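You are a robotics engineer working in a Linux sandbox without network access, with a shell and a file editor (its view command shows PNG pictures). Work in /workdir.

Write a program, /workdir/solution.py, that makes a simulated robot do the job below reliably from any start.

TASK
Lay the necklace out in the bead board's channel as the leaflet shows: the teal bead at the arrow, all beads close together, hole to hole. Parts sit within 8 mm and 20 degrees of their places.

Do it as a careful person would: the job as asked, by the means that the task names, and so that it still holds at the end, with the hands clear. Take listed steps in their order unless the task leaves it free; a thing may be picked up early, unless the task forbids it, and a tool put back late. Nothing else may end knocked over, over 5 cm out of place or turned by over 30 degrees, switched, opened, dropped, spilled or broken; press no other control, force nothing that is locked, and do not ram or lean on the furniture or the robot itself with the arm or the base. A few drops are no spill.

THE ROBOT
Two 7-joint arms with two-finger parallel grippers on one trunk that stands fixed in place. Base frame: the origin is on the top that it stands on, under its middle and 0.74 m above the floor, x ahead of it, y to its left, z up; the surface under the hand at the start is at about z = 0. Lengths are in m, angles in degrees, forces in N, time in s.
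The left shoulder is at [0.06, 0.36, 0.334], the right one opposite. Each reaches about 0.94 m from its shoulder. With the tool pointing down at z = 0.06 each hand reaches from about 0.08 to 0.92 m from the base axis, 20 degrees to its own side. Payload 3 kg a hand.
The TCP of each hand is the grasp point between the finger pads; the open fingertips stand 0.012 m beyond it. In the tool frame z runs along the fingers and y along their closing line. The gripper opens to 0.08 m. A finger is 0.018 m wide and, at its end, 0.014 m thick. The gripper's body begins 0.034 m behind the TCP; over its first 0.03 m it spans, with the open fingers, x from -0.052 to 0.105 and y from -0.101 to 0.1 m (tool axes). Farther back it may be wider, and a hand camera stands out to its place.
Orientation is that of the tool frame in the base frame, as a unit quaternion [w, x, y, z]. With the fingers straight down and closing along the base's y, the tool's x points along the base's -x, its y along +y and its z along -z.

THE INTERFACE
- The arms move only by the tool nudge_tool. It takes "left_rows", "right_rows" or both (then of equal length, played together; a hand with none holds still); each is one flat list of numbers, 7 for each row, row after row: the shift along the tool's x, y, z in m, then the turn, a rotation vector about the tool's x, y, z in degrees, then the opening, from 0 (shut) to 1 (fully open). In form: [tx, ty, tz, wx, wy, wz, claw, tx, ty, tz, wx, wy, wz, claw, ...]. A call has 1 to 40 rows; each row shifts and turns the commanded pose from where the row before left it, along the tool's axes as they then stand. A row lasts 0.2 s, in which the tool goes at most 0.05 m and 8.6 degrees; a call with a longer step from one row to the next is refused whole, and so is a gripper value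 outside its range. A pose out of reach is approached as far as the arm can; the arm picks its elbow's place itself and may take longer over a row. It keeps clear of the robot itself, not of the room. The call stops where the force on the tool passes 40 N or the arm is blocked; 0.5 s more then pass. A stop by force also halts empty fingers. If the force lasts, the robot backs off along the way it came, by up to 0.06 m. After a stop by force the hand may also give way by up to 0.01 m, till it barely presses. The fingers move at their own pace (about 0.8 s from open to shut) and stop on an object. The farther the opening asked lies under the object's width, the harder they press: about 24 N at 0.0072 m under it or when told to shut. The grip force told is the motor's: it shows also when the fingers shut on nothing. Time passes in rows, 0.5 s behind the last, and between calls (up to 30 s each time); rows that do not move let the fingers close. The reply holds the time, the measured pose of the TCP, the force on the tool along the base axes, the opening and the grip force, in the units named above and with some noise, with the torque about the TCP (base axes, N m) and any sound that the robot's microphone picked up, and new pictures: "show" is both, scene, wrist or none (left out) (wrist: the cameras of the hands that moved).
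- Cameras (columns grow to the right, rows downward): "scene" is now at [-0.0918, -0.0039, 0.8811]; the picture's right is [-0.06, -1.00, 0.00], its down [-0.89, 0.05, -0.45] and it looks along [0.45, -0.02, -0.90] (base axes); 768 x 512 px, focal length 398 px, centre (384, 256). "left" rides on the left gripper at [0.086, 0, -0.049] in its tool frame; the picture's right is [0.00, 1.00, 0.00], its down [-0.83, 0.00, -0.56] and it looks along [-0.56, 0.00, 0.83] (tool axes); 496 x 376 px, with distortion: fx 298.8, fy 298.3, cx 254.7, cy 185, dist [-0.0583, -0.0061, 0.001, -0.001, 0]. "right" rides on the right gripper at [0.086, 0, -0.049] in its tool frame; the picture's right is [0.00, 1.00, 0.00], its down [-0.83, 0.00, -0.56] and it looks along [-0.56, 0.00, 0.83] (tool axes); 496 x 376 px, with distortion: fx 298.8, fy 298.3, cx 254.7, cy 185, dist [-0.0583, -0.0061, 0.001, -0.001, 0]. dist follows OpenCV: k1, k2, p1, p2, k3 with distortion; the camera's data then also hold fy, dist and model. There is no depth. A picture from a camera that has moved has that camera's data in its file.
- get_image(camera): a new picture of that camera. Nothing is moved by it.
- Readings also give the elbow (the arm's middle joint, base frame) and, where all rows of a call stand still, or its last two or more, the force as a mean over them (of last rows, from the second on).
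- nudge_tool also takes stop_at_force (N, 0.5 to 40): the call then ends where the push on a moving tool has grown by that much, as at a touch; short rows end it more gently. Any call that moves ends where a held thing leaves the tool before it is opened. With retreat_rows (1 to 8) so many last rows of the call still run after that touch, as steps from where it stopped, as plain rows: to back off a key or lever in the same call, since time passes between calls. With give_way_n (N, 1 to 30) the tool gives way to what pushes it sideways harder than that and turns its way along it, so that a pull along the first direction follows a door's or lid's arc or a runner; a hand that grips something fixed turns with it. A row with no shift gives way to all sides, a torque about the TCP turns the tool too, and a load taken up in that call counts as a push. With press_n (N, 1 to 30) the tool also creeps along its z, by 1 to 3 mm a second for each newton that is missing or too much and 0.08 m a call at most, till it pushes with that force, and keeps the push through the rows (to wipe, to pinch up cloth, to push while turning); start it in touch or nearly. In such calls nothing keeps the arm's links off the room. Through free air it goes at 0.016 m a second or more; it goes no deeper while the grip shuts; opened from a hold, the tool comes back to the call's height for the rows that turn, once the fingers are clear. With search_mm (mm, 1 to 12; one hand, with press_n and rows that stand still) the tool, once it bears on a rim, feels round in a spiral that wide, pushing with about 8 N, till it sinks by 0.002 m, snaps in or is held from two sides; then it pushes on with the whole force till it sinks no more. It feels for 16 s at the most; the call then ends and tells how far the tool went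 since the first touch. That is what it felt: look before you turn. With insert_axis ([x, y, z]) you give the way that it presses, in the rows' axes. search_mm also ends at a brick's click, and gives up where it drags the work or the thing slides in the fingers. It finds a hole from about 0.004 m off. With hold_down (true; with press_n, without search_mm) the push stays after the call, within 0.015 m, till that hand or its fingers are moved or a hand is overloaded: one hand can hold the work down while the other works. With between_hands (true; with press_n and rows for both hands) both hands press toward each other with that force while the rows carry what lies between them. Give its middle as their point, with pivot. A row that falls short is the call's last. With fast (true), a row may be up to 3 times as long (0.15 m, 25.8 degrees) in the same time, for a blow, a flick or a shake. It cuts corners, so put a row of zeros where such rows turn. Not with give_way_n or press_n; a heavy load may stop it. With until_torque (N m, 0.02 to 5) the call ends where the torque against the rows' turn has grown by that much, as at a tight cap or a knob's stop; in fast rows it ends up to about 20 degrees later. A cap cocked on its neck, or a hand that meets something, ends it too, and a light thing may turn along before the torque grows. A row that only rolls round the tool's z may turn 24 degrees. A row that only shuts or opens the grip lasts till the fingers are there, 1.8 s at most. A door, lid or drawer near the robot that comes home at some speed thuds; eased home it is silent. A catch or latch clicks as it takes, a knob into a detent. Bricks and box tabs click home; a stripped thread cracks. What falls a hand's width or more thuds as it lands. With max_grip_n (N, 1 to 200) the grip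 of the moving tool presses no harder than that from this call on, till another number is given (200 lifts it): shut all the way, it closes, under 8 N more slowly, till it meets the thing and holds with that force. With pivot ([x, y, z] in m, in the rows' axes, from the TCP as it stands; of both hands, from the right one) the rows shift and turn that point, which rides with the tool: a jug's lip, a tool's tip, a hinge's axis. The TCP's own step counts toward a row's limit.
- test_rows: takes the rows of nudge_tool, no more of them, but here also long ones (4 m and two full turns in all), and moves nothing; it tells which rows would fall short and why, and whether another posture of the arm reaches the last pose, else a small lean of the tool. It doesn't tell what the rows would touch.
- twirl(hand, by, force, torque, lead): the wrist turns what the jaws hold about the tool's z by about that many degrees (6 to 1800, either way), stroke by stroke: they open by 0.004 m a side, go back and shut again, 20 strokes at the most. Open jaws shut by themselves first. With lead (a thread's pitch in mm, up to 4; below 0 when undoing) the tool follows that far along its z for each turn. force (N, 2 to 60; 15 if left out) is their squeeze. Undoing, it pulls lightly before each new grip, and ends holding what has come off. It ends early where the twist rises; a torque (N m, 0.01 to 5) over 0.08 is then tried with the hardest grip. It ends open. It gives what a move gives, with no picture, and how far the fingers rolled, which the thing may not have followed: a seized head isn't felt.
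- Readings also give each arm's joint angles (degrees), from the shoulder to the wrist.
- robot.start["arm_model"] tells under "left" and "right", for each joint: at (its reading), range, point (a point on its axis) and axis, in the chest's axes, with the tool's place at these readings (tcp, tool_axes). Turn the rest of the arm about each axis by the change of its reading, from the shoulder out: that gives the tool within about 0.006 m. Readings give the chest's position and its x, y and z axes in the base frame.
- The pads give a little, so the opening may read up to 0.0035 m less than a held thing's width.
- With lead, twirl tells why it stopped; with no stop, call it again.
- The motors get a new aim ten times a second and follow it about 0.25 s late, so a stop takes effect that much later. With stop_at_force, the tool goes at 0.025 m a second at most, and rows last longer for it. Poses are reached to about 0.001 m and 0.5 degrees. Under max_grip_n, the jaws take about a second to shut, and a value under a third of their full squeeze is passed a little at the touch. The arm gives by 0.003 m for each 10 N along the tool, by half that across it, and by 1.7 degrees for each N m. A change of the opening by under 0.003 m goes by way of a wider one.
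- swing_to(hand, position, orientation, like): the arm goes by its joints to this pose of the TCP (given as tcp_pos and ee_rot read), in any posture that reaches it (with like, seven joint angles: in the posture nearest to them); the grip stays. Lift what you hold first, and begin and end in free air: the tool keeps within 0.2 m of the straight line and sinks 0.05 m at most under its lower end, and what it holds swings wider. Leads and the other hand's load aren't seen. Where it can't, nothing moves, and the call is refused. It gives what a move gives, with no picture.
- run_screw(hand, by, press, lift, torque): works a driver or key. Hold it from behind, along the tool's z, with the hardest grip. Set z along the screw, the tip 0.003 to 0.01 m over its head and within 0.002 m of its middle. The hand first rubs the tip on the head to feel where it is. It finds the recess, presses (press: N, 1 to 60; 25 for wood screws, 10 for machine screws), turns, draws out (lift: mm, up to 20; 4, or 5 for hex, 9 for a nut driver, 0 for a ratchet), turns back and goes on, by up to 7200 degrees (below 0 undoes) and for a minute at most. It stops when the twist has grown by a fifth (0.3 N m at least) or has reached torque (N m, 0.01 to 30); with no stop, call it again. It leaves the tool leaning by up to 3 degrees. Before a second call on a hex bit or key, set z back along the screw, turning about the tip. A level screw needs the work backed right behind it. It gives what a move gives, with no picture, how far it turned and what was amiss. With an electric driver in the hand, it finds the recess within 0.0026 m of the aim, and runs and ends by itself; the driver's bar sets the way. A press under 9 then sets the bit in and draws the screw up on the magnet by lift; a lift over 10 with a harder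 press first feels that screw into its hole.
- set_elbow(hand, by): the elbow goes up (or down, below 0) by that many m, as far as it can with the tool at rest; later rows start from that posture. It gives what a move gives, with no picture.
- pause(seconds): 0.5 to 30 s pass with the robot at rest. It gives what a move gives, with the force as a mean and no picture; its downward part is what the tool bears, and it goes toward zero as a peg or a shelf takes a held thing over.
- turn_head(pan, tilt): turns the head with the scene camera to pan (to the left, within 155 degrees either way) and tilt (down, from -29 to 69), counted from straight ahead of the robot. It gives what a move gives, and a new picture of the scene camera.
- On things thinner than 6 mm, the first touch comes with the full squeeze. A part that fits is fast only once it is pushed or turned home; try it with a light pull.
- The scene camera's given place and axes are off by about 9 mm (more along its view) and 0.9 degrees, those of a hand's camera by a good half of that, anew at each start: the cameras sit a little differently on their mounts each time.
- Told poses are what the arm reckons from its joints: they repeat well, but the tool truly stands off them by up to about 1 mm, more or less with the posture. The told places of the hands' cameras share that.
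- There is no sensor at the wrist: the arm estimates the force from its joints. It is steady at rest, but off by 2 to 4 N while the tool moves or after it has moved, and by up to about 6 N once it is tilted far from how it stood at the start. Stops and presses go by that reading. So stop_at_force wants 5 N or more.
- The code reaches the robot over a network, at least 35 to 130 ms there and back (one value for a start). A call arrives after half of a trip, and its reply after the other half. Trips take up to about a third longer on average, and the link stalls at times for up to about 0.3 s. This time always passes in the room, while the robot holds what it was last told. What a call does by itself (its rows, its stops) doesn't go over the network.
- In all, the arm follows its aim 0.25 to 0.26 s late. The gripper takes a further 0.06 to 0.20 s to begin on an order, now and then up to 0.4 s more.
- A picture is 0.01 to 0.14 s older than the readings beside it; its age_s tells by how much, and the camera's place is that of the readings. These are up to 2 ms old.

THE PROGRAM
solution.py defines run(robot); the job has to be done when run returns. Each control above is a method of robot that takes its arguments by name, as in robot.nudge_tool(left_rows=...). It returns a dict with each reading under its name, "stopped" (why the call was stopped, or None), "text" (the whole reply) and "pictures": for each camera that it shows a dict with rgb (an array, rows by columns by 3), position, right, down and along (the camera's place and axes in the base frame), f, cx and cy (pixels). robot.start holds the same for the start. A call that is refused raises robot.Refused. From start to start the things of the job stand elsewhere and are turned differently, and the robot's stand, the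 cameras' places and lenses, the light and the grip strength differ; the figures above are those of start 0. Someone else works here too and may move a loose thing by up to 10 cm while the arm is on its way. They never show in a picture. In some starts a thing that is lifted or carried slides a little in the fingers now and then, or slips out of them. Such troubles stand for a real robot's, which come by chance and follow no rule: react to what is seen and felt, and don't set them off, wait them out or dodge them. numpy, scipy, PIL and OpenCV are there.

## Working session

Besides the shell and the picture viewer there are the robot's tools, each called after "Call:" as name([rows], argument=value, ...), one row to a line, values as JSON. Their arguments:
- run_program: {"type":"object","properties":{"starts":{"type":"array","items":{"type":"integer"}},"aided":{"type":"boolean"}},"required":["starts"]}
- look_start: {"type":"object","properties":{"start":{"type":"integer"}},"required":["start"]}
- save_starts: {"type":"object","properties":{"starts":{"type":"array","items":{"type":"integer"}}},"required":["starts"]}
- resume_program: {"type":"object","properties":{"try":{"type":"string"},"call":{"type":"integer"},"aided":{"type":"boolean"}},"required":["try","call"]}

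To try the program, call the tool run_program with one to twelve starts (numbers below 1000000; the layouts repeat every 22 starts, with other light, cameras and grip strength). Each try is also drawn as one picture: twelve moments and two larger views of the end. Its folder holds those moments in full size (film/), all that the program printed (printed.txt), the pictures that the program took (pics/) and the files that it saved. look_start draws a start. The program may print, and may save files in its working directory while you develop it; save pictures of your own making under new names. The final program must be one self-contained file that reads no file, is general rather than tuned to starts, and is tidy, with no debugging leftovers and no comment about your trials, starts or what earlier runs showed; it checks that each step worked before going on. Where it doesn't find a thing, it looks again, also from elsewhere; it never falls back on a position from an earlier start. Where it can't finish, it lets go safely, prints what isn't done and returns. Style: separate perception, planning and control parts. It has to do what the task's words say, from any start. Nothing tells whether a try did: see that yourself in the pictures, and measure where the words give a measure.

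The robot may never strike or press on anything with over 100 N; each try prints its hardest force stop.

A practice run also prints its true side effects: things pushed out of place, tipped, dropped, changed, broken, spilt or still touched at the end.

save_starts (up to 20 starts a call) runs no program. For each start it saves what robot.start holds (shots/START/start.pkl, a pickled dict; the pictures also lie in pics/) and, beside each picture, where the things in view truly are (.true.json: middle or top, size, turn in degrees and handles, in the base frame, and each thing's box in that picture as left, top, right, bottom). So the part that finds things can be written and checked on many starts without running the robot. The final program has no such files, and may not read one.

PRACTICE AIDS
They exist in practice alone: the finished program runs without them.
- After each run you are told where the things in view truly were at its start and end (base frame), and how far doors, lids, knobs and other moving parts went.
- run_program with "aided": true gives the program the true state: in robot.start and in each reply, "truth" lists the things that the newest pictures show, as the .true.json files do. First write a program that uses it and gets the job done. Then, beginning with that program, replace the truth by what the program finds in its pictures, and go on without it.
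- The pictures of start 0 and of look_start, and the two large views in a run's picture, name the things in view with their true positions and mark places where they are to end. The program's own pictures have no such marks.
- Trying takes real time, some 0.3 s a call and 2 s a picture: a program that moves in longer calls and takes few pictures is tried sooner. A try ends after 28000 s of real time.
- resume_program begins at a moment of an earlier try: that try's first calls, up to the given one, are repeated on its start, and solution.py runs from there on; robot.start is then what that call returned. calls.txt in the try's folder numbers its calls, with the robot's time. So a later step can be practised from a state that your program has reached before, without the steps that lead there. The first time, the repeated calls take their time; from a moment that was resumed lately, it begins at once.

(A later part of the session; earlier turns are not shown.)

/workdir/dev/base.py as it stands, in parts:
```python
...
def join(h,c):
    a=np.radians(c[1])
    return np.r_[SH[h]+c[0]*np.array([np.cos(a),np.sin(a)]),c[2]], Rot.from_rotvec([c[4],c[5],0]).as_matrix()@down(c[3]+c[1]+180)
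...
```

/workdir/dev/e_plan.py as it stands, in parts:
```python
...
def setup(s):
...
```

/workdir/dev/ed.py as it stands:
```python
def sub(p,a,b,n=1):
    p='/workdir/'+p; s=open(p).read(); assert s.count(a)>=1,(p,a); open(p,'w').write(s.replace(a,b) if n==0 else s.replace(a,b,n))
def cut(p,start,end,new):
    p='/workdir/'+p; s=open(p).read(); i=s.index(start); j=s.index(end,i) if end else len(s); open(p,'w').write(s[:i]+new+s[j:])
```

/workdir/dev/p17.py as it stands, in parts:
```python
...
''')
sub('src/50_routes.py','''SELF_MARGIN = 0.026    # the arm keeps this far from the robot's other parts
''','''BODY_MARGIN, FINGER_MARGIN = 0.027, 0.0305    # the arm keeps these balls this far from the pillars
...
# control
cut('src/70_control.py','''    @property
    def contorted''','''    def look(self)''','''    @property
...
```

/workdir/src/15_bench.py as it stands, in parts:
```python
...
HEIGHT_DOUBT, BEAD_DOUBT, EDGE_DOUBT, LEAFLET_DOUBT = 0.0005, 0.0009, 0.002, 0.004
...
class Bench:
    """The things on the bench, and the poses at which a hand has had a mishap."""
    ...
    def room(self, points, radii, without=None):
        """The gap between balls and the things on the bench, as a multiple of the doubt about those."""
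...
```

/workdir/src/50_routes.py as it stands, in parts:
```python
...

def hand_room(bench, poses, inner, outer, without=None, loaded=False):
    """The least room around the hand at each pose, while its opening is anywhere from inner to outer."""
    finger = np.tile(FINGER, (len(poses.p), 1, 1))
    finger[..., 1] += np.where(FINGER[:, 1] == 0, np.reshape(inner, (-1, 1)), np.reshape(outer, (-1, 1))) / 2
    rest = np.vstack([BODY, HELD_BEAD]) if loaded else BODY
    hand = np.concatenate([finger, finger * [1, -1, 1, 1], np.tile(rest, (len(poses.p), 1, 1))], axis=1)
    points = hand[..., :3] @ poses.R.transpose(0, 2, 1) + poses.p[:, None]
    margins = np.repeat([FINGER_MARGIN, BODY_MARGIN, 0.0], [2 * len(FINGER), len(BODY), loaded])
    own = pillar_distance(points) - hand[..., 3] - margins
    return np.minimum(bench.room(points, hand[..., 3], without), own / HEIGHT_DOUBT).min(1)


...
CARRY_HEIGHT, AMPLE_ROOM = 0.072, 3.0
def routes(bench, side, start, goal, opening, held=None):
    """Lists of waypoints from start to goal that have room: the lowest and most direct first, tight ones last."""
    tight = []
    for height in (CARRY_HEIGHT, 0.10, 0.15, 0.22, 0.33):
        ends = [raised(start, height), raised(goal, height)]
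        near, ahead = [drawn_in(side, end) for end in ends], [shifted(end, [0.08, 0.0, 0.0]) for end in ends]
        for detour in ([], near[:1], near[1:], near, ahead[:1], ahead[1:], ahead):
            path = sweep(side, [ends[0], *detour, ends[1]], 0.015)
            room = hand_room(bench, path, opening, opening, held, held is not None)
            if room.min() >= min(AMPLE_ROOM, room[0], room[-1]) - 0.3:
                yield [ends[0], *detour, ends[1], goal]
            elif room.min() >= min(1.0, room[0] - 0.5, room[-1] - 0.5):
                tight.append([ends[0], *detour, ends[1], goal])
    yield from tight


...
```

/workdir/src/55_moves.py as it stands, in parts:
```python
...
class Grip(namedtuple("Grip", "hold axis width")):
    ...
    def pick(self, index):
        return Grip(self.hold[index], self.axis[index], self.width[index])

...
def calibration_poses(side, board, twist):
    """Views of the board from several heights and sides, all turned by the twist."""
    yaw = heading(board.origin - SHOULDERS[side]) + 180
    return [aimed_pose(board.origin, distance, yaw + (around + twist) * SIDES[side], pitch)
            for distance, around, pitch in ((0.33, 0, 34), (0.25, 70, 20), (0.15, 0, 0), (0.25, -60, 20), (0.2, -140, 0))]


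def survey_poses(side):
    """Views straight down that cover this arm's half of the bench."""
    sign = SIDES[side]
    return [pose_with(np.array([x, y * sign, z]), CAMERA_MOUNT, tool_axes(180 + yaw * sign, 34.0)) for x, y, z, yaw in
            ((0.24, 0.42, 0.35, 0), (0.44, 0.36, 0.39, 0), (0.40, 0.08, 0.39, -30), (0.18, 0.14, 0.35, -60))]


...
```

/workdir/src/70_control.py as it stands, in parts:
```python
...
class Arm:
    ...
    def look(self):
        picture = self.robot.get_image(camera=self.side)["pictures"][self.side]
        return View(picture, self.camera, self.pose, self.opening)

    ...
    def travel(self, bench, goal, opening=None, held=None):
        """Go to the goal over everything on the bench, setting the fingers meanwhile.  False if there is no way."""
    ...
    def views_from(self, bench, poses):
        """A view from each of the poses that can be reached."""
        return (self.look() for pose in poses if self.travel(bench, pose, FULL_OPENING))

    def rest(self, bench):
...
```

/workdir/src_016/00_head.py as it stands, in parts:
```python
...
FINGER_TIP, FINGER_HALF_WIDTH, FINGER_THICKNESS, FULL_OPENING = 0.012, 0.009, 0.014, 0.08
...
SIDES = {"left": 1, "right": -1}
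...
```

```bash
cd /workdir; cat src/80_job.py
```

```text
# =============================================================================
# The job
# =============================================================================

ROUNDS, TRIES, SURE_MARGIN = 5, 9, 0.04


class Job:
    def __init__(self, robot):
        self.robot = robot
        self.arms = {side: Arm(robot, side) for side in SIDES}
        self.arm = self.arms["left"]
        self.bench = Bench()
        self.load = None            # the bead last taken, and its move
        self.tries = Counter()      # for each slot, in this round
        self.up_to_date = False     # whether nothing has gone wrong since the last survey

    def use(self, side):
        """Put this side's arm to work, with the other one out of its way."""
        for arm in self.arms.values():
            if arm.side != side or arm.contorted:
                arm.rest(self.bench)
        self.arm = self.arms[side]
        self.arm.raise_elbow(55)
        return self.arm

    # ---- Getting to know the bench ------------------------------------------

    def first_views(self):
        """Views of the bench, from one place after another."""
        yield View(self.robot.get_image(camera="scene")["pictures"]["scene"], Camera())
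        for side in SIDES:
            yield from self.use(side).views_from(self.bench, survey_poses(side))

    def orient(self):
        """Find the board and the leaflet roughly."""
        for view in self.first_views():
            if board := spot_board(view):
                learn_cast(view, board)
                self.bench.board, self.bench.leaflet = board, spot_leaflet([view], board)
                return
        raise NoWay("the bead board isn't to be seen")

    def calibrate(self, side):
        """Learn a hand camera's mount and cast from the board."""
        for twist in (0, 30, -30):
            views = list(self.use(side).views_from(self.bench, calibration_poses(side, self.bench.board, twist)))
            rough = next(filter(None, map(spot_board, views)), self.bench.board)
            if board := len(views) > 2 and fit_mount(views, rough):
                learn_cast(views[0], board)
                self.bench.board, self.arm.camera.calibrated = board, True
                say("calibrated", side, board.origin, board.yaw, self.arm.camera.mount)
                return
            self.orient()
        raise Trouble("the %s camera can't make out the board's scale" % side)

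    def survey(self):
        """Find the board, the trays, the leaflet and the beads anew."""
        bench, views = self.bench, []
        if not bench.board:
            self.orient()
        for arm in self.arms.values():
            if not arm.camera.calibrated:
                self.calibrate(arm.side)
        for side in sorted(SIDES, key=lambda side: side != self.arm.side):
            views += self.use(side).views_from(bench, survey_poses(side))
        board = find_board(views, bench.board) or self.overlook_board()
        placed = [bead for bead in bench.beads if bead.slot and is_seated(board, bead.slot, bead, lenient=True)]
        bench.board, bench.trays = board, spot_trays(views)
        bench.leaflet = spot_leaflet(views, board) or bench.leaflet
        seen = [found for view in views for found in sightings(view, bench)]
        bench.beads = reconcile(placed, spot_beads(seen))
        for side, point in search_points():
            if len(bench.beads) < len(SLOTS):
                view = self.use(side).look_from(bench, overview_poses(bench, side, point), FULL_OPENING)
                seen += sightings(view, bench) if view else []
                bench.beads = reconcile(placed, spot_beads(seen))
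        say("survey", len(bench.beads), len(placed), board.origin, board.yaw, bench.leaflet, len(bench.trays))

    def overlook_board(self, held=None):
        """The board's frame, from a look at the whole of it."""
        arm, bench = self.arm, self.bench
        view = arm.look_from(bench, overview_poses(bench, arm.side, bench.board.origin), held=held)
        if board := view and find_board([view], bench.board):
            return board
        raise Trouble("the bead board isn't where it was")

    def inspect(self, bead, slot, likely_axis=None):
        """Look at a bead from close by until its place and its axis are sure."""
        views = []
        while len(views) < 4:
            views.append(self.look_closely(bead, slot, views))
            fit = fit_bead(views, bead.kind, bead.centre, 0.009, likely_axis)
            note("inspect", bead, fit, views)
            if not fit.seen:
                self.bench.beads.remove(bead)
                raise Trouble("a %s bead isn't where it was" % bead.kind.name)
            bead.centre, bead.axis = fit.centre, fit.axis
            if len(views) > 1 and fit.margin > SURE_MARGIN:
                break

    def look_closely(self, bead, slot, earlier):
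        def effort(side):
            return (upright_strain(side, bead.centre) + 0.5 * upright_strain(side, slot.centre(self.bench.board))
                    + (3.0 if bead.slot else 0.4) * (side != self.arm.side))

        for side in sorted(SIDES, key=effort):
            if next(viewpoints(self.bench, side, bead, self.arms[side].aim, earlier), None):
                arm = self.use(side)
                if view := arm.look_from(self.bench, viewpoints(self.bench, side, bead, arm.aim, earlier), LOOK_OPENING):
                    return view
        raise NoWay("no hand gets a look at a %s bead" % bead.kind.name)

    # ---- Moving one bead ------------------------------------------------------

    def choose_move(self, bead, slot):
        """The best move that an arm can make from end to end, or None."""
        for move in plan_moves(self.bench, bead, slot, self.arm.side):
            arm, over_bead = self.use(move.side), shifted(move.grasp, UP * HOVER)
            there = next(routes(self.bench, move.side, arm.aim, over_bead, move.opening), None)
            onward = next(routes(self.bench, move.side, over_bead, shifted(move.release, UP * HOVER),
                                 move.grip.width, bead), None)
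            if there and onward and arm.can_follow([*there, move.grasp, *onward, move.release]):
                return move
            say("  refused", move_text(move), bool(there), bool(onward), self.robot.reply["text"][:130] if there and onward else "")
        return None

    def mishap(self, pose, what):
        """Remember to keep away from a pose at which a step failed."""
        self.bench.mishaps.append(pose)
        return Trouble(what)

    def pick(self, bead, move):
        arm = self.arm
        view = arm.look_from(self.bench, [shifted(move.grasp, UP * HOVER)], move.opening)
        if not view:
            raise self.mishap(move.grasp, "the %s arm finds no way to a %s bead" % (arm.side, bead.kind.name))
        fit = fit_bead([view], bead.kind, bead.centre, 0.005, bead.axis)
        note("hover", bead, fit, [view])
        if not fit.seen or np.linalg.norm(fit.centre - bead.centre) > 0.003:
            raise self.mishap(move.grasp, "a %s bead has moved" % bead.kind.name)
        if not arm.creep([shifted(move.grasp, (fit.centre - bead.centre) / 2)]):
            raise self.mishap(move.grasp, "the fingers met something beside a %s bead" % bead.kind.name)
        arm.set_opening(0.0)
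        say("  shut %.1f" % ((arm.opening + PAD_GIVE - move.grip.width) * 1e3), (arm.pose.p - move.grasp.p) * 1000)
        if abs(arm.opening + PAD_GIVE - move.grip.width) > 0.003:
            arm.release()
            raise self.mishap(move.grasp, "the fingers missed a %s bead" % bead.kind.name)
        bead.slot, self.load = None, (bead, move)
        arm.lift()

    def put(self, bead, move):
        """Set the held bead down: on the mat instead of in its slot if it has slid in the fingers."""
        arm, bench = self.arm, self.bench
        view = arm.look_from(bench, [shifted(move.release, UP * HOVER)], held=bead)
        if not view:
            raise self.mishap(move.release, "the %s arm finds no way to the board" % arm.side)
        board = refit_board(view, bench.board)
        say("  board", board and (board.origin - bench.board.origin) * 1000, board and round(board.yaw - bench.board.yaw, 2))
        if not board:
            board = self.overlook_board(bead)
            if np.linalg.norm(board.origin - bench.board.origin) > 0.003 or not arm.travel(bench, view.tool, held=bead):
                raise Trouble("the bead board has moved")
        bench.board = board
        note_held(bead, move, view)
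        if move.slot and has_slid(view, bead.kind, move.grip):
            bench.mishaps.append(move.grasp)
            release = next(mat_releases(bench, arm.side, bead, move.grip, move.slot), move.grasp)
            return self.put(bead, move._replace(release=release, slot=None))
        if not arm.creep(seating(bench, move) if move.slot else [move.release]) and move.slot or not arm.holding:
            raise self.mishap(move.release, "a %s bead didn't get down to the board" % bead.kind.name)
        bead.centre, bead.axis = arm.pose.p + arm.pose.R @ move.grip.hold - UP * RELEASE_HEIGHT, arm.pose.R @ move.grip.axis
        arm.release()
        if move.slot:
            self.check(bead, move.slot, arm.look(), lenient=self.tries[move.slot] > TRIES / 2)

    def check(self, bead, slot, view, lenient):
        """Count the bead as placed if it is seen to lie in its slot."""
        board = self.bench.board
        fit = fit_bead([view], bead.kind, slot.centre(board), 0.006, slot.direction(board))
        note("check", bead, fit, [view], slot, self.bench)
        bead.slot = slot
        if fit.seen and is_seated(board, slot, fit, lenient):
            bead.centre, bead.axis = fit.centre, fit.axis
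            return
        self.inspect(bead, slot, slot.direction(board))
        if not is_seated(board, slot, bead, lenient):
            bead.slot = None

    def let_go(self):
        """Set a held bead back where it was taken, or else on whatever is under it, and take the hand up."""
        arm = self.arm
        if arm.holding:
            bead, move = self.load
            if arm.travel(self.bench, shifted(move.grasp, UP * HOVER), held=bead):
                arm.creep([move.grasp])
            else:
                arm.creep([shifted(arm.aim, UP * (bead.kind.radius - arm.aim.p[2]))])
        if arm.claw == 0:
            arm.release()
        arm.rise(CARRY_HEIGHT)

    # ---- The necklace -----------------------------------------------------------

    def advance(self, slot):
        """Make one move towards filling the slot."""
        bench = self.bench
        if neighbour := cramping(bench, slot):
            neighbour.slot = None
        for wanted in candidates(bench, slot):
            for bead in in_the_way(bench, slot, wanted)[:1] or [wanted, *hemming_in(bench, wanted)]:
                self.inspect(bead, slot)
                if bead.kind is slot.kind and is_seated(bench.board, slot, bead, lenient=False):
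                    bead.slot = slot
                    return
                if move := self.choose_move(bead, slot):
                    note_move(slot, move)
                    self.pick(bead, move)
                    self.put(bead, move)
                    return
        raise NoWay("no %s bead is to be had" % slot.kind.name)

    def review(self):
        """Look at every placed bead again; one that has been disturbed counts as loose."""
        for slot in ROW:
            if bead := self.bench.bead_in(slot):
                view = self.look_closely(bead, slot, [])
                self.bench.board = refit_board(view, self.bench.board) or self.overlook_board()
                self.check(bead, slot, view, lenient=True)

    def attempt(self, step, *arguments):
        """Run a step, after freeing the hand and surveying the bench if need be.  Returns its trouble, if any."""
        try:
            if not self.up_to_date:
                self.let_go()
                self.survey()
            self.up_to_date = False
            step(*arguments)
        except (Trouble, self.robot.Refused) as trouble:
            say("TROUBLE", repr(trouble))
            return trouble
        self.up_to_date = True
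        return None

    def lay_out(self):
        """Fill the slots in the leaflet's order, until a review finds all in place.  Returns what isn't done."""
        for _ in range(ROUNDS):
            self.tries = Counter()
            while slots := [slot for slot in self.bench.empty_slots() if self.tries[slot] < TRIES]:
                trouble = self.attempt(self.advance, slots[0])
                self.tries[slots[0]] += 4 if isinstance(trouble, NoWay) else 1
            say("REVIEW")
            trouble = self.attempt(self.review)
            undone = ["%s isn't in place" % slot.name for slot in self.bench.empty_slots()]
            undone += ["the row isn't checked: %s" % trouble] if trouble else []
            if not undone:
                break
        return undone

    def withdraw(self):
        """Take both hands clear.  Returns what isn't done."""
        undone = []
        for arm in sorted(self.arms.values(), key=lambda arm: arm is not self.arm):
            try:
                if arm is self.arm:
                    self.let_go()
                arm.rest(self.bench)
            except (Trouble, self.robot.Refused) as trouble:
                undone.append("the %s hand isn't clear: %s" % (arm.side, trouble))
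        return undone


def run(robot):
    job = Job(robot)
    undone = job.lay_out() + job.withdraw()
    print("Not done: " + "; ".join(undone) if undone else "The necklace is laid out.")
```

```bash
cd /workdir; cat src/20_view.py src/35_furniture.py src/45_spot.py; cat dev/shim.py; cat dev/lib.py dev/ed.py dev/e_plan.py
```

```text
# =============================================================================
# Perception: pictures
# =============================================================================

@dataclass
class Camera:
    """What has been learnt about a camera: its mounting error and its colour cast."""
    mount: np.ndarray = field(default_factory=lambda: np.zeros(6))
    cast: np.ndarray = field(default_factory=lambda: np.ones(3, np.float32))
    calibrated: bool = False


class View:
    """A picture with its camera's place; tool and opening tell where the fingers are in it."""

    def __init__(self, picture, camera, tool=None, opening=FULL_OPENING):
        self.rgb = np.asarray(picture["rgb"])[..., :3]
        self.camera, self.tool, self.opening = camera, tool, opening
        self.told_place = tool.p + tool.R @ CAMERA_MOUNT if tool else np.array(picture["position"], float)
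        u, _, v = np.linalg.svd(np.array([picture[k] for k in ("right", "down", "along")], float).T)
        self.told_axes = u @ v
        self.focal = np.array([picture["f"], picture.get("fy", picture["f"])], float)
        self.centre = np.array([picture["cx"], picture["cy"]], float)
        self.dist = np.array(picture.get("dist", np.zeros(5)), float)
        self.size = np.array(self.rgb.shape[1::-1])

    @property
    def place(self):
        return self.told_place + self.told_axes @ self.camera.mount[:3]

    @property
    def axes(self):
        return self.told_axes @ cv2.Rodrigues(self.camera.mount[3:])[0]

    @property
    def colours(self):
        """The picture without the camera's colour cast."""
        return self.rgb.astype(np.float32) / self.camera.cast

    @property
    def brightness(self):
        return np.median(shades(self.colours[::4, ::4])[..., 0])

    def _distortion(self, x, y):
        k1, k2, p1, p2, k3 = self.dist
        r = np.minimum(x * x + y * y, 2.5)
        return (1 + r * (k1 + r * (k2 + r * k3)),
                2 * p1 * x * y + p2 * (r + 2 * x * x), p1 * (r + 2 * y * y) + 2 * p2 * x * y)

    def project(self, points):
        local = (points - self.place) @ self.axes
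        depth = np.maximum(local[..., 2], 1e-3)
        x, y = local[..., 0] / depth, local[..., 1] / depth
        gain, dx, dy = self._distortion(x, y)
        return np.stack([x * gain + dx, y * gain + dy], -1) * self.focal + self.centre

    def rays(self, pixels):
        seen = (np.asarray(pixels, float) - self.centre) / self.focal
        x, y = seen[..., 0], seen[..., 1]
        for _ in range(6):
            gain, dx, dy = self._distortion(x, y)
            x, y = (seen[..., 0] - dx) / gain, (seen[..., 1] - dy) / gain
        return unit(np.stack([x, y, np.ones_like(x)], -1) @ self.axes.T)

    def at_height(self, pixels, z):
        rays = self.rays(pixels)
        return self.place + rays * ((z - self.place[2]) / np.minimum(rays[..., 2:], -0.05))

    def free_pixels(self):
        """1 where the picture isn't covered by the hand's own fingers."""
        mask = np.ones(self.rgb.shape[:2], np.uint8)
        if self.tool is not None:
            for side in (-1, 1):
                corners = [[x, side * (self.opening / 2 + y), z]
                           for x in (-0.0095, 0.0095) for z, thick in ((0.0125, 0.015), (-0.034, 0.028))
                           for y in (-0.0003, thick)]
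                pixels = self.project(np.array(corners) @ self.tool.R.T + self.tool.p)
                cv2.fillConvexPoly(mask, cv2.convexHull(np.round(pixels).astype(np.int32)), 0)
        return mask

    def resample(self, points, image=None):
        """The picture at a grid of points, and where it has anything to tell."""
        pixels = self.project(points).astype(np.float32)
        image = self.colours if image is None else image
        values = cv2.remap(image, pixels, None, cv2.INTER_CUBIC, borderMode=cv2.BORDER_REPLICATE)
        valid = cv2.remap(self.free_pixels(), pixels, None, cv2.INTER_NEAREST)
        return np.maximum(values, 0), valid > 0

    def sees(self, point, margin=0):
        pixel = self.project(point)
        if (pixel < margin).any() or (pixel > self.size - 1 - margin).any():
            return False
        return bool(self.free_pixels()[int(pixel[1]), int(pixel[0])])


class Plan:
    """A square grid on a level plane, to look at pictures as if from straight above."""

    def __init__(self, low, high, step):
        self.low, self.step = np.array(low, float), step
        self.x, self.y = np.meshgrid(np.arange(low[0], high[0], step), np.arange(low[1], high[1], step))

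    def points(self, z):
        return np.stack([self.x, self.y, np.full_like(self.x, z)], -1)

    def position(self, column, row):
        return self.low + self.step * np.array([column, row], float)


def square_spots(reach, step):
    """A square grid of points, as complex numbers."""
    ticks = np.arange(-round(reach / step), round(reach / step) + 1) * step
    return (ticks + 1j * ticks[:, None]).ravel()


def read_spots(image, spots):
    """A square image's values at complex points, counted in pixels from its middle."""
    last = len(image) - 1
    return image[np.clip(spots.imag + (last + 1) / 2, 0, last).astype(int),
                 np.clip(spots.real + (last + 1) / 2, 0, last).astype(int)]


def shades(rgb):
    """Log brightness, redness and yellowness; shade changes only the first."""
    logs = np.log(np.asarray(rgb, np.float32) + 12.0)
    red, green, blue = logs[..., 0], logs[..., 1], logs[..., 2]
    return np.stack([(red + green + blue) / 3, red - green, (red + green) / 2 - blue], -1)


def best_rectangle(evidence, plan, template, yaws, height):
    """The frame in which template(local xy) best matches the evidence, and its score."""
    ticks = np.arange(-round(0.25 / plan.step), round(0.25 / plan.step) + 1) * plan.step
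    grid = np.stack(np.meshgrid(ticks, ticks), -1)

    def match(yaw):
        kernel = template(grid @ turn([0, 0, yaw])[:2, :2]).astype(np.float32)
        scores = cv2.filter2D(evidence.astype(np.float32), -1, kernel, borderType=cv2.BORDER_CONSTANT)
        _, score, _, cell = cv2.minMaxLoc(scores)
        return Frame(np.append(plan.position(*cell), height), float(yaw)), score

    rough, _ = max(map(match, yaws), key=lambda found: found[1])
    return max(map(match, rough.yaw + np.arange(-2, 2.1, 0.5)), key=lambda found: found[1])


def contrast(inner, outer):
    """A template that gives 1 where the evidence is 1 on inner and -1 on outer."""
    return (inner / inner.sum() - outer / outer.sum()) / 2


# =============================================================================
# Perception: the leaflet and the trays
# =============================================================================

def spot_leaflet(views, board):
    """The middle of the standing leaflet's foot, its x pointing to the back.  None if unseen."""
    def template(local):
        back, aside = local[..., 0], np.abs(local[..., 1]) - LEAFLET_HALF_WIDTH
        sheet = (back > 0) & (back < 0.04) & (aside < 0)
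        return contrast(sheet, (back > -0.02) & (back < 0.04) & (aside < 0.03) & ~sheet)

    plan = Plan((0.3, -0.6), (0.72, 0.6), 0.004)
    evidence = plan_evidence(views, plan, 0.0, greyness)
    evidence[box_distance(board.to_local(plan.points(0.0))[..., :2], BOARD_HALF) < 0.005] = -1
    foot, score = best_rectangle(evidence, plan, template, np.arange(-32, 33, 4), 0.0)
    return foot if score > 0.4 else None


def spot_trays(views):
    """The places of the reddish trays."""
    def template(local):
        distance = box_distance(local, TRAY_HALF)
        return contrast((distance < 0) & (distance > -0.02), (distance > 0) & (distance < 0.01))

    def redness(tone):
        return np.clip((tone[..., 1] - 0.35 * tone[..., 2] - 0.08) / 0.06, -1, 1)

    plan = Plan((0.0, -0.62), (0.62, 0.62), 0.002)
    evidence = plan_evidence(views, plan, TRAY_HEIGHT, redness)
    trays = []
    while len(trays) < 3:
        tray, score = best_rectangle(evidence, plan, template, np.arange(0, 180, 5), TRAY_HEIGHT)
        if score < 0.5:
            break
        trays.append(tray)
        evidence[box_distance(tray.to_local(plan.points(0.0))[..., :2], TRAY_HALF) < 0] = -1
    return trays


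# =============================================================================
# Perception: all beads, from above
# =============================================================================

Sighting = namedtuple("Sighting", "kind eye ray point score")


def sightings(view, bench):
    """The round things with a bead's colour and size in a view from above.

    The view is redrawn stereographically about the vertical, which makes every ball a circle.
    """
    half = int(view.focal[0])
    flat = square_spots(1.0, 1 / half).reshape(2 * half + 1, -1)
    rays = unit(np.stack([flat.real, flat.imag, np.abs(flat) ** 2 / 4 - 1], -1))
    rgb, valid = view.resample(view.place + rays)
    edges = edge_field(rgb, valid, 1.1, 0.02)
    scales = half * (1 - np.abs(flat) ** 2 / 4) / (view.place[2] - MAT_HEIGHT)

    offsets, rings = square_spots(24, 1).reshape(49, 49), []
    for radius in np.geomspace(0.0075, 0.016, 7) * scales.max():
        ring = np.exp(-((np.abs(offsets) - radius) / (0.12 * radius)) ** 2)
        ring = (ring / ring.sum() * np.exp(2j * np.angle(offsets))).astype(np.complex64)
        rings.append(cv2.filter2D(edges.real, -1, ring.real) + cv2.filter2D(edges.imag, -1, ring.imag))
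    rings = np.max(rings, axis=0)
    peaks = (rings > 0.14) & (rings == cv2.dilate(rings, np.ones((5, 5)))) & valid & (np.abs(flat) < 0.93)

    disc, usual = square_spots(0.005, 0.00125), view.brightness
    for spot, ray, scale in zip(flat[peaks] * half, rays[peaks], scales[peaks]):
        kind = kind_by_colour(read_spots(rgb, spot + disc * scale), usual)
        score = roundness(edges, kind, spot / scale + square_spots(0.001, 0.001), scale).max() if kind else 0.0
        if score > 0.4:
            point = view.place + ray * (TRAY_HEIGHT + kind.radius - view.place[2]) / ray[2]
            point = point + ray * (bench.ground(point) - TRAY_HEIGHT) / ray[2]
            if -0.1 < point[0] < BACK_ROW and abs(point[1]) < SIDE_WALL and not bench.hides(point, view.place):
                yield Sighting(kind, view.place, ray, point, score)


def spot_beads(seen):
    """The beads that the sightings agree on, no more of a kind than there are."""
    seen, spots = sorted(seen, key=lambda found: -found.score), []
    while seen:
        first = seen[0]
        near = [np.linalg.norm(np.cross(found.ray, first.point - found.eye)) < first.kind.radius + 0.003 for found in seen]
        group = {tuple(found.eye): found for found, close in reversed(list(zip(seen, near))) if close}.values()
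        seen = [found for found, close in zip(seen, near) if not close]
        votes = {kind: sum(found.score - 0.38 for found in group if found.kind is kind) for kind in KINDS}
        kind = max(votes, key=votes.get)
        eyes, rays = zip(*[(found.eye, found.ray) for found in group if found.kind is kind])
        spots.append((votes[kind], Bead(kind, meeting_point(eyes, rays, first.point, 0.05))))
    beads = []
    for vote, bead in sorted(spots, key=lambda spot: -spot[0]):
        if vote > 0.1 and sum(other.kind is bead.kind for other in beads) < sum(slot.kind is bead.kind for slot in SLOTS):
            beads.append(bead)
    return beads


def reconcile(placed, spotted):
    """The beads on the bench: those spotted, with what is known of the placed ones.

    A placed bead that wasn't spotted counts as long as none of its kind turned up elsewhere.
    """
    def same(first, second):
        return np.linalg.norm((first.centre - second.centre)[:2]) < 0.006

    beads = [bead for bead in spotted if not any(same(bead, other) for other in placed)]
    for bead in sorted(placed, key=lambda bead: not any(same(bead, other) for other in spotted)):
        if sum(other.kind is bead.kind for other in beads) < sum(slot.kind is bead.kind for slot in SLOTS):
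            beads.append(bead)
    return beads


# ---- development shim: logs every call
import pickle as _pickle, time as _time, builtins as _b, traceback as _tb
class _Logger:
    def __init__(s, robot):
        s._r = robot; s.start = robot.start; s.Refused = robot.Refused; s.f = open('calls.pkl', 'wb'); s.n = 0; s.t = 0; s.pics = 0; s.truth = []
        s._put('start', {}, robot.start)
    def _put(s, name, kw, r):
        if isinstance(r, dict):
            r = dict(r); s.t = r.get('time', s.t); s.truth = r.get('truth') or s.truth
            r['pictures'] = {k: dict(p, rgb=cv2.imencode('.jpg', np.asarray(p['rgb']), [1, 97])[1]) for k, p in (r.get('pictures') or {}).items()}
        _pickle.dump((name, kw, r), s.f); s.f.flush()
    def __getattr__(s, name):
        def call(**kw):
            s.n += 1
            try: r = getattr(s._r, name)(**kw)
            except s._r.Refused as e:
                s._put(name, kw, 'REFUSED ' + str(e)); say('REFUSED', name, e); raise
            s._put(name, kw, r); s.reply = r
            if r.get('stopped'): say('STOPPED', r['stopped'])
            return r
        return call
_LOG = open('log.txt', 'w'); _NOTES = open('notes.pkl', 'wb')
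def say(*a):
    with np.printoptions(precision=4, suppress=True):
        _b.print('[%d %.0f]' % (_R.n, _R.t), *a, file=_LOG, flush=True)
_look = Arm.look
def _tagged(self):
    v = _look(self); v.call = _R.n; v.side = self.side; return v
Arm.look = _tagged
def note(what, bead, fit, views, slot=None, bench=None):
    T = [t for t in _R.truth if bead.kind.name in t['name']]
    t = min(T, key=lambda t: np.linalg.norm(t['centre'] - fit.centre), default=None)
    if t is not None and np.linalg.norm(t['centre'] - fit.centre) > 0.03: t = None
    f = lambda v: '(%.1f %.1f %.1f)' % tuple(v * 1000)
    s = '  ' + ('' if fit.seen else 'UNSEEN ') + '%s %s %s n%d sc %.2f m %.2f d%s' % (what, bead.kind.name, views[-1].side[0], len(views), SCORE[0], fit.margin, f(fit.centre - bead.centre))
    if bead.axis is not None: s += ' da %.0f' % line_angle(fit.axis, bead.axis)
    s += ' el %.0f' % np.degrees(np.arcsin(abs(fit.axis[2])))
    if t: s += ' | err%s yaw %.0f' % (f(fit.centre - t['centre']), (heading(fit.axis) - t['yaw'] + 90) % 180 - 90)
    if slot:
        o = slot.direction(bench.board); d = fit.centre - slot.centre(bench.board)
        s += ' | along %.1f across %.1f angle %.0f' % (d @ o * 1000, np.cross(o, d)[2] * 1000, line_angle(fit.axis, o))
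    say(s)
    _pickle.dump(dict(what=what, kind=bead.kind.name, centre=bead.centre, axis=bead.axis, fit=(fit.centre, fit.axis, SCORE[0], fit.margin), truth=t, call=_R.n,
                      views=[(v.call, v.side, v.camera.mount, v.camera.cast) for v in views],
                      slot=slot and (slot.way, slot.centre(bench.board), slot.direction(bench.board))), _NOTES); _NOTES.flush()
SCORE = [0]
def move_text(m):
    p = lambda P: round(np.degrees(np.arcsin(P.R[2, 0])))
    return '%s g%d r%d k%d a%.0f d%.0f' % (m.side[0], p(m.grasp), p(m.release), round(np.degrees(np.arcsin(abs(m.grip.axis[1])))), m.grip.hold[0] * 1e3, (FINGER_TIP - m.grip.hold[2]) * 1e3)
def note_move(slot, m): say('MOVE', slot.name, '' if m.slot else 'VIA MAT', move_text(m), m.grasp.p)
def note_held(bead, move, view):
    c = view.tool.p + view.tool.R @ move.grip.hold
    T = [t for t in _R.truth if bead.kind.name in t['name'] and np.linalg.norm(t['centre'] - c) < 0.02]
    if T: say('  held truth', ((T[0]['centre'] - c) @ view.tool.R * 1e3).round(1), 'yaw', round((heading(view.tool.R @ move.grip.axis) - T[0]['yaw'] + 90) % 180 - 90))
_calibrate = Job.calibrate
def _calibrate_blind(self, side):
    if 'truth' in _R.start and not getattr(self, '_blind', 0):
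        self._blind = 1; _R.turn_head(pan=150, tilt=-25)
    _calibrate(self, side)
Job.calibrate = _calibrate_blind
_withdraw = Job.withdraw
def _withdraw_shown(self):
    r = _withdraw(self)
    if 'truth' in _R.start: _R.turn_head(pan=0, tilt=65)
    say('END', r, 'cpu', _time.process_time()); return r
Job.withdraw = _withdraw_shown
_inner = run
def run(robot):
    global _R
    _R = _Logger(robot)
    try: _inner(_R)
    except Exception:
        say(_tb.format_exc()); raise
import sys,glob,os; sys.path.insert(0,'/workdir')
from util import *
for f in sorted(glob.glob('/workdir/src/*.py')): exec(compile(open(f).read(),f,'exec'))
def mkview(l,cams):
    h=l['hand']; st=l['state']
    if h=='scene': return View(l['pic'],cams[h])
    q=st[h+'_ee_rot']
    return View(l['pic'],cams[h],Pose(np.array(st[h+'_tcp_pos']),Rotation.from_quat([*q[1:],q[0]]).as_matrix()),st[h+'_opening'])
def calls(run):
    out=[]
    with open(f'/workdir/runs/{run}/calls.pkl','rb') as f:
        while True:
            try: c=pickle.load(f)
            except (EOFError,pickle.UnpicklingError): break
            out.append(c)
    return out
def pic(c,cam=None):
    P=c[2]['pictures']; p=P[cam or next(iter(P))]
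    return dict(p,rgb=cv2.imdecode(p['rgb'],1))
def notes(run):
    out=[]
    with open(f'/workdir/runs/{run}/notes.pkl','rb') as f:
        while True:
            try: out.append(pickle.load(f))
            except EOFError: return out
def pose_of(r,h):
    q=r[h+'_ee_rot']; return Pose(np.array(r[h+'_tcp_pos']),Rotation.from_quat([*q[1:],q[0]]).as_matrix())
def view_of(C,v):
    n,h,mount,cast=v; k=n-1
    while not (isinstance(C[k][2],dict) and h+'_tcp_pos' in C[k][2]): k-=1
    return View(pic(C[n]),Camera(mount,cast),pose_of(C[k][2],h),C[k][2][h+'_opening'])
SCORE=[0]
def say(*a): print(*a)
def sub(p,a,b,n=1):
    p='/workdir/'+p; s=open(p).read(); assert s.count(a)>=1,(p,a); open(p,'w').write(s.replace(a,b) if n==0 else s.replace(a,b,n))
def cut(p,start,end,new):
    p='/workdir/'+p; s=open(p).read(); i=s.index(start); j=s.index(end,i) if end else len(s); open(p,'w').write(s[:i]+new+s[j:])
from lib import *
import time
L={l[0]%22:l for l in pickle.load(open('layouts.pkl','rb'))}; KD={k.name:k for k in KINDS}
rng=np.random.default_rng(0)
def setup(s):
    _,bench,B,T=L[s]; bench.beads=[]; bench.mishaps=[]; true={}
    for n,c in B:
        k=KD[n]; b=Bead(k,c.copy()); bench.beads.append(b)
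        t=[t for t in T if n in t['name'] and np.linalg.norm(t['centre']-c)<.012]
        if t:
            t=t[0]; on_end=t['tilt']>60 and abs(t['centre'][2]-bench.ground(c)-k.half)<.001 and abs(k.half-k.radius)>=0
            true[b]=(np.array([*c[:2],t['centre'][2]]),UP if on_end else level(t['yaw']))
        else:
            g=bench.ground(c); tray=min(bench.trays,key=lambda t:np.linalg.norm(t.origin-c))
            true[b]=(np.array([*c[:2],k.radius+(0.0095 if g else 0)]),level(tray.yaw if g else rng.uniform(0,180)))
    return bench,true
def pitch(P): return np.degrees(np.arcsin(P.R[2,0]))
def text(m): return '%s g%d r%d k%d a%.0f d%.0f'%(m.side[0],round(pitch(m.grasp)),round(pitch(m.release)),round(np.degrees(np.arcsin(abs(m.grip.axis[1])))),m.grip.hold[0]*1e3,(FINGER_TIP-m.grip.hold[2])*1e3)
if __name__=='__main__':
  for s in map(int,sys.argv[1:]):
    bench,true=setup(s); out=[]; t0=time.time(); side='left'
    for slot in SLOTS:
        b=candidates(bench,slot)[0]; name=slot.kind.name
        vp=[next(viewpoints(bench,sd,b,rest_pose(sd),[]),None) for sd in SIDES]
        if all(v is None for v in vp): out.append(name+' NOVIEW')
        b.centre,b.axis=true[b]
        for hop in range(3):
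            m=next(plan_moves(bench,b,slot,side),None)
            if m is None: out.append(name+' NONE '+str(b.centre.round(3))+str(b.axis.round(1))); break
            side=m.side
            if m.slot is None or abs(pitch(m.grasp))>12 or abs(pitch(m.release))>12 or abs(m.grip.axis[1])>.1: out.append(name+('' if m.slot else '*')+' '+text(m))
            b.centre=m.release.p+m.release.R@m.grip.hold; b.axis=unit(m.release.R@m.grip.axis*[1,1,0])
            if m.slot: break
        b.centre,b.axis,b.slot=slot.centre(bench.board),slot.direction(bench.board),slot
    print(s,'; '.join(out),round(time.time()-t0),flush=True)
```

```bash
cd /workdir; ls; ls 021 2>/dev/null; ls -d */ | head -50; ls shots/14 shots/14/pics 2>/dev/null
```

```text
dev
log.txt
notes.pkl
pics
runs
shots
solution.py
src
src_015
src_016
start0
util.py
v
dev/
pics/
runs/
shots/
src/
src_015/
src_016/
start0/
v/
shots/14:
pics
start.pkl

shots/14/pics:
000_left.json
000_left.png
000_left.true.json
000_right.json
000_right.png
000_right.true.json
000_scene.json
000_scene.png
000_scene.true.json
```

```bash
cd /workdir; ls runs | tail -15; ls runs/021*; for d in runs/021*; do echo $d; done; grep -n "red" runs/021*58*/log.txt | head -40
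```

```text
016_start47
016_start52
016_start53
016_start57
016_start60
017_start53
018_start57
019_start53
020_start53
021_start44
021_start49
021_start51
021_start58
021_start65
021_start75
runs/021_start44:
calls.pkl
calls.txt
film
film.png
log.txt
notes.pkl
pics
printed.txt
solution.py

runs/021_start49:
calls.pkl
calls.txt
film
film.png
log.txt
notes.pkl
pics
printed.txt
solution.py

runs/021_start51:
calls.pkl
calls.txt
film
film.png
log.txt
notes.pkl
pics
printed.txt
solution.py

runs/021_start58:
calls.pkl
calls.txt
film
film.png
log.txt
notes.pkl
pics
printed.txt
solution.py

runs/021_start65:
calls.pkl
calls.txt
film
film.png
log.txt
notes.pkl
pics
printed.txt
solution.py

runs/021_start75:
calls.pkl
calls.txt
film
film.png
log.txt
notes.pkl
pics
printed.txt
solution.py
runs/021_start44
runs/021_start49
runs/021_start51
runs/021_start58
runs/021_start65
runs/021_start75
33:[144 189]   inspect red l n1 sc 0.77 m 0.08 d(-0.7 -0.1 0.0) el 1 | err(-0.5 0.3 -0.1) yaw 1
34:[147 192]   inspect red l n2 sc 0.78 m 0.17 d(-0.1 -0.3 -0.4) da 2 el 1 | err(-0.7 -0.0 -0.5) yaw 3
35:[148 192] MOVE the red bead on the right VIA MAT l g-30 r-5 k70 a-8 d-5 [ 0.1872 -0.3466  0.0223]
36:[151 201]   hover red l n1 sc 0.83 m 0.30 d(0.2 0.3 0.0) da 3 el 1 | err(-0.5 0.3 -0.5) yaw -0
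38:[156 208] TROUBLE Trouble('the fingers missed a red bead')
40:[189 253]   inspect red l n1 sc 0.72 m 0.06 d(-1.2 -0.8 0.0) el 0 | err(-0.5 -0.5 -0.4) yaw 1
41:[192 258]   inspect red l n2 sc 0.80 m 0.17 d(-0.3 -0.5 -0.5) da 3 el 0 | err(-0.8 -1.0 -0.9) yaw -1
42:[198 279]   inspect red r n1 sc 0.74 m 0.12 d(0.7 4.7 0.0) el 0 | err(0.6 5.1 -2.2) yaw 1
43:[204 283]   inspect red r n2 sc 0.84 m 0.28 d(0.0 -4.4 2.3) da 2 el 1 | err(0.6 0.7 0.1) yaw -1
46:[207 283] MOVE the red bead on the right VIA MAT r g-15 r-10 k0 a0 d8 [0.1415 0.2372 0.016 ]
47:[210 286]   hover red r n1 sc 1.02 m 0.31 d(0.8 -0.7 0.0) da 1 el 1 | err(1.4 -0.0 0.1) yaw 1
51:[227 321]   inspect red l n1 sc 0.90 m 0.19 d(0.1 -0.3 0.0) da 2 el 1 | err(-0.7 -1.2 -0.9) yaw 1
52:[230 324]   inspect red l n2 sc 0.81 m 0.18 d(0.0 0.6 0.2) da 3 el 1 | err(-0.6 -0.6 -0.8) yaw -1
53:[233 333]   inspect red l n1 sc 0.91 m 0.25 d(0.3 2.5 0.0) da 3 el 1 | err(0.3 0.6 0.5) yaw 0
54:[237 340]   inspect red l n2 sc 0.85 m 0.26 d(-0.6 -0.5 -0.5) da 2 el 0 | err(-0.3 0.1 -0.1) yaw 2
55:[238 340] MOVE the red bead on the right  l g0 r0 k0 a0 d8 [ 0.2977 -0.0119  0.0359]
56:[241 346]   hover red l n1 sc 0.93 m 0.33 d(0.5 0.1 0.0) da 2 el 0 | err(0.2 0.2 -0.1) yaw 0
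61:[253 360]   check red l n1 sc 0.83 m 0.26 d(1.6 -1.1 -0.3) da 5 el 4 | err(1.2 -0.9 -0.1) yaw 3 | along 2.0 across 0.9 angle 5
62:[256 364]   inspect red l n1 sc 0.86 m 0.17 d(-0.1 0.5 0.0) da 2 el 3 | err(-0.8 -0.1 -0.8) yaw -1
63:[259 366]   inspect red l n2 sc 0.83 m 0.19 d(0.1 -0.3 0.1) da 2 el 1 | err(-0.7 -0.4 -0.7) yaw 1
64:[259 366] TROUBLE NoWay('no red bead is to be had')
66:[292 418]   inspect red l n1 sc 0.83 m 0.14 d(-0.8 -1.2 0.0) el 2 | err(-0.4 -1.2 -1.0) yaw 2
67:[295 421]   inspect red l n2 sc 0.83 m 0.20 d(-0.0 0.5 0.3) da 2 el 2 | err(-0.5 -0.7 -0.7) yaw -0
68:[295 421] TROUBLE NoWay('no red bead is to be had')
70:[328 473]   inspect red l n1 sc 0.83 m 0.16 d(-0.6 -1.6 0.0) el 2 | err(-0.9 -1.4 -1.2) yaw 1
71:[331 476]   inspect red l n2 sc 0.79 m 0.15 d(0.0 0.6 0.4) da 2 el 1 | err(-0.9 -0.8 -0.9) yaw -1
72:[331 476] TROUBLE NoWay('no red bead is to be had')
234:[795 1106]   check red l n1 sc 0.62 m 0.11 d(-1.9 1.5 0.0) da 7 el 2 | err(-0.6 -0.3 -0.1) yaw 3 | along -0.2 across -0.6 angle 3
242:[819 1124]   inspect red l n1 sc 0.85 m 0.17 d(-0.6 -1.2 0.0) el 1 | err(-0.7 -1.6 -1.2) yaw 1
243:[822 1126]   inspect red l n2 sc 0.84 m 0.23 d(0.6 1.4 0.9) da 1 el 1 | err(-0.2 -0.2 -0.2) yaw 1
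244:[822 1126] TROUBLE NoWay('no red bead is to be had')
246:[855 1176]   inspect red l n1 sc 0.83 m 0.15 d(-1.3 -1.8 0.0) el 2 | err(-1.1 -1.4 -1.2) yaw 1
247:[858 1178]   inspect red l n2 sc 0.77 m 0.19 d(0.1 0.7 0.4) da 3 el 1 | err(-1.0 -0.7 -0.7) yaw -1
248:[858 1178] TROUBLE NoWay('no red bead is to be had')
250:[891 1231]   inspect red l n1 sc 0.83 m 0.15 d(-0.6 -1.4 0.0) el 1 | err(-0.5 -0.8 -0.5) yaw 1
251:[894 1234]   inspect red l n2 sc 0.84 m 0.20 d(0.0 0.3 0.2) da 1 el 2 | err(-0.5 -0.5 -0.3) yaw 0
252:[894 1234] TROUBLE NoWay('no red bead is to be had')
265:[955 1300]   check red r n1 sc 0.63 m 0.12 d(0.8 0.2 0.0) da 7 el 3 | err(0.1 -0.1 -0.1) yaw -2 | along 0.2 across -0.5 angle 5
273:[982 1323]   inspect red l n1 sc 0.82 m 0.14 d(-0.5 -0.5 0.0) el 1 | err(-0.5 -0.5 -0.2) yaw 1
274:[985 1326]   inspect red l n2 sc 0.83 m 0.22 d(-0.3 -0.1 -0.3) da 2 el 1 | err(-0.8 -0.7 -0.5) yaw -1
```

View /workdir/shots/14/pics/000_scene.png

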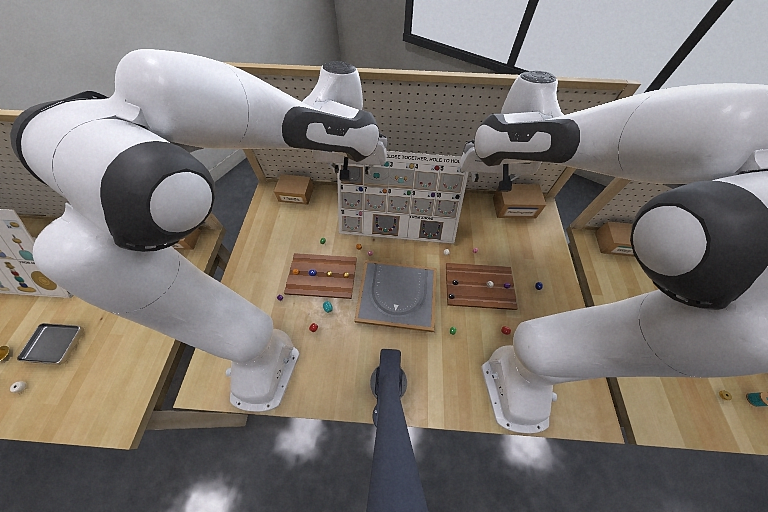

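```bash
cd /workdir; cp -r src src_021; cat > dev/p18.py <<'EOF'
from ed import *
# routes
cut('src/50_routes.py','def hand_room(','    finger = np.tile','''def hand_gaps(bench, poses, inner, outer, without=None, loaded=False):
    """The hand's room at each pose, from the things and from the pillars, at any opening from inner to outer."""
''')
sub('src/50_routes.py','''    return np.minimum(bench.room(points, hand[..., 3], without), own / HEIGHT_DOUBT).min(1)
''','''    return np.stack([bench.room(points, hand[..., 3], without), own / HEIGHT_DOUBT], -1).min(1)


def hand_room(bench, poses, inner, outer, without=None):
    return hand_gaps(bench, poses, inner, outer, without).min(1)
''')
cut('src/50_routes.py','            room = hand_room(bench, path','                tight.append','''            gaps = hand_gaps(bench, path, opening, opening, held, held is not None)
            wanted = np.clip(np.minimum(gaps[0], gaps[-1]), [-0.5, -np.inf], AMPLE_ROOM)
            if (gaps >= wanted - 0.3).all():
                yield [ends[0], *detour, ends[1], goal]
            elif (gaps >= np.minimum(wanted - 0.5, 1.0)).all():
''')
sub('src/70_control.py','''        """A view from each of the poses that can be reached."""
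        return (self.look() for pose in poses if self.travel(bench, pose, FULL_OPENING))
''','''        """A view from each of the poses that has room and can be reached."""
        for pose in poses:
            if hand_room(bench, pose.pick(np.newaxis), FULL_OPENING, FULL_OPENING)[0] > 0 and self.travel(bench, pose, FULL_OPENING):
                yield self.look()
''')
EOF
cd dev && python p18.py && cat > e_cal.py <<'EOF'
from e_plan import *
for s in range(22):
    bench,true=setup(s); out=[]
    for lf in (bench.leaflet,None):
        b=Bench(board=bench.board,leaflet=lf)
        for side in SIDES:
            P=calibration_poses(side,b.board,0)+survey_poses(side)
            r=[hand_room(b,p.pick(np.newaxis),.08,.08)[0] for p in P]
            out.append(' '.join('%d:%.1f'%(i,x) for i,x in enumerate(r) if x<3))
    print(s,bench.board.origin.round(2),bench.leaflet.origin.round(2),round(bench.leaflet.yaw),'|'.join(out))
EOF
python e_cal.py; grep -n "MAT_HEIGHT" ../src/*.py | wc -l
```

```text
0 [ 0.24 -0.07  0.02] [ 0.44 -0.08  0.  ] 4 |||
1 [0.28 0.08 0.02] [ 0.48 -0.03  0.  ] 4 |||
2 [ 0.31 -0.02  0.02] [ 0.5  -0.09  0.  ] -10 |||
3 [ 0.25 -0.02  0.02] [ 0.51 -0.11  0.  ] -2 |||
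4 [ 0.25 -0.02  0.02] [0.46 0.   0.  ] 4 |||
5 [0.29 0.03 0.02] [0.5  0.04 0.  ] 0 |||
6 [ 0.34 -0.04  0.02] [ 0.51 -0.02  0.  ] -2 |||
7 [0.27 0.08 0.02] [0.52 0.02 0.  ] -6 |||
8 [ 0.21 -0.01  0.02] [ 0.49 -0.07  0.  ] -3 |||
9 [ 0.26 -0.07  0.02] [ 0.5  -0.09  0.  ] -6 |||
10 [ 0.31 -0.13  0.02] [ 0.46 -0.12  0.  ] 2 |||
11 [0.31 0.09 0.02] [0.5 0.  0. ] -6 |||
12 [ 0.3  -0.04  0.02] [ 0.49 -0.02  0.  ] -2 |||
13 [0.27 0.07 0.02] [0.52 0.13 0.  ] 2 |||
14 [ 0.27 -0.01  0.02] [0.48 0.   0.  ] -2 |||
15 [ 0.32 -0.03  0.02] [0.52 0.08 0.  ] 0 |||
16 [ 0.28 -0.01  0.02] [0.52 0.07 0.  ] -2 |||
17 [0.29 0.09 0.02] [0.52 0.14 0.  ] -4 |||
18 [ 0.29 -0.01  0.02] [ 0.5  -0.06  0.  ] -8 |||
19 [ 0.25 -0.02  0.02] [0.5  0.07 0.  ] 0 |||
20 [ 0.31 -0.12  0.02] [ 0.49 -0.08  0.  ] 7 |||
21 [ 0.28 -0.03  0.02] [ 0.47 -0.12  0.  ] 1 |||
8
```

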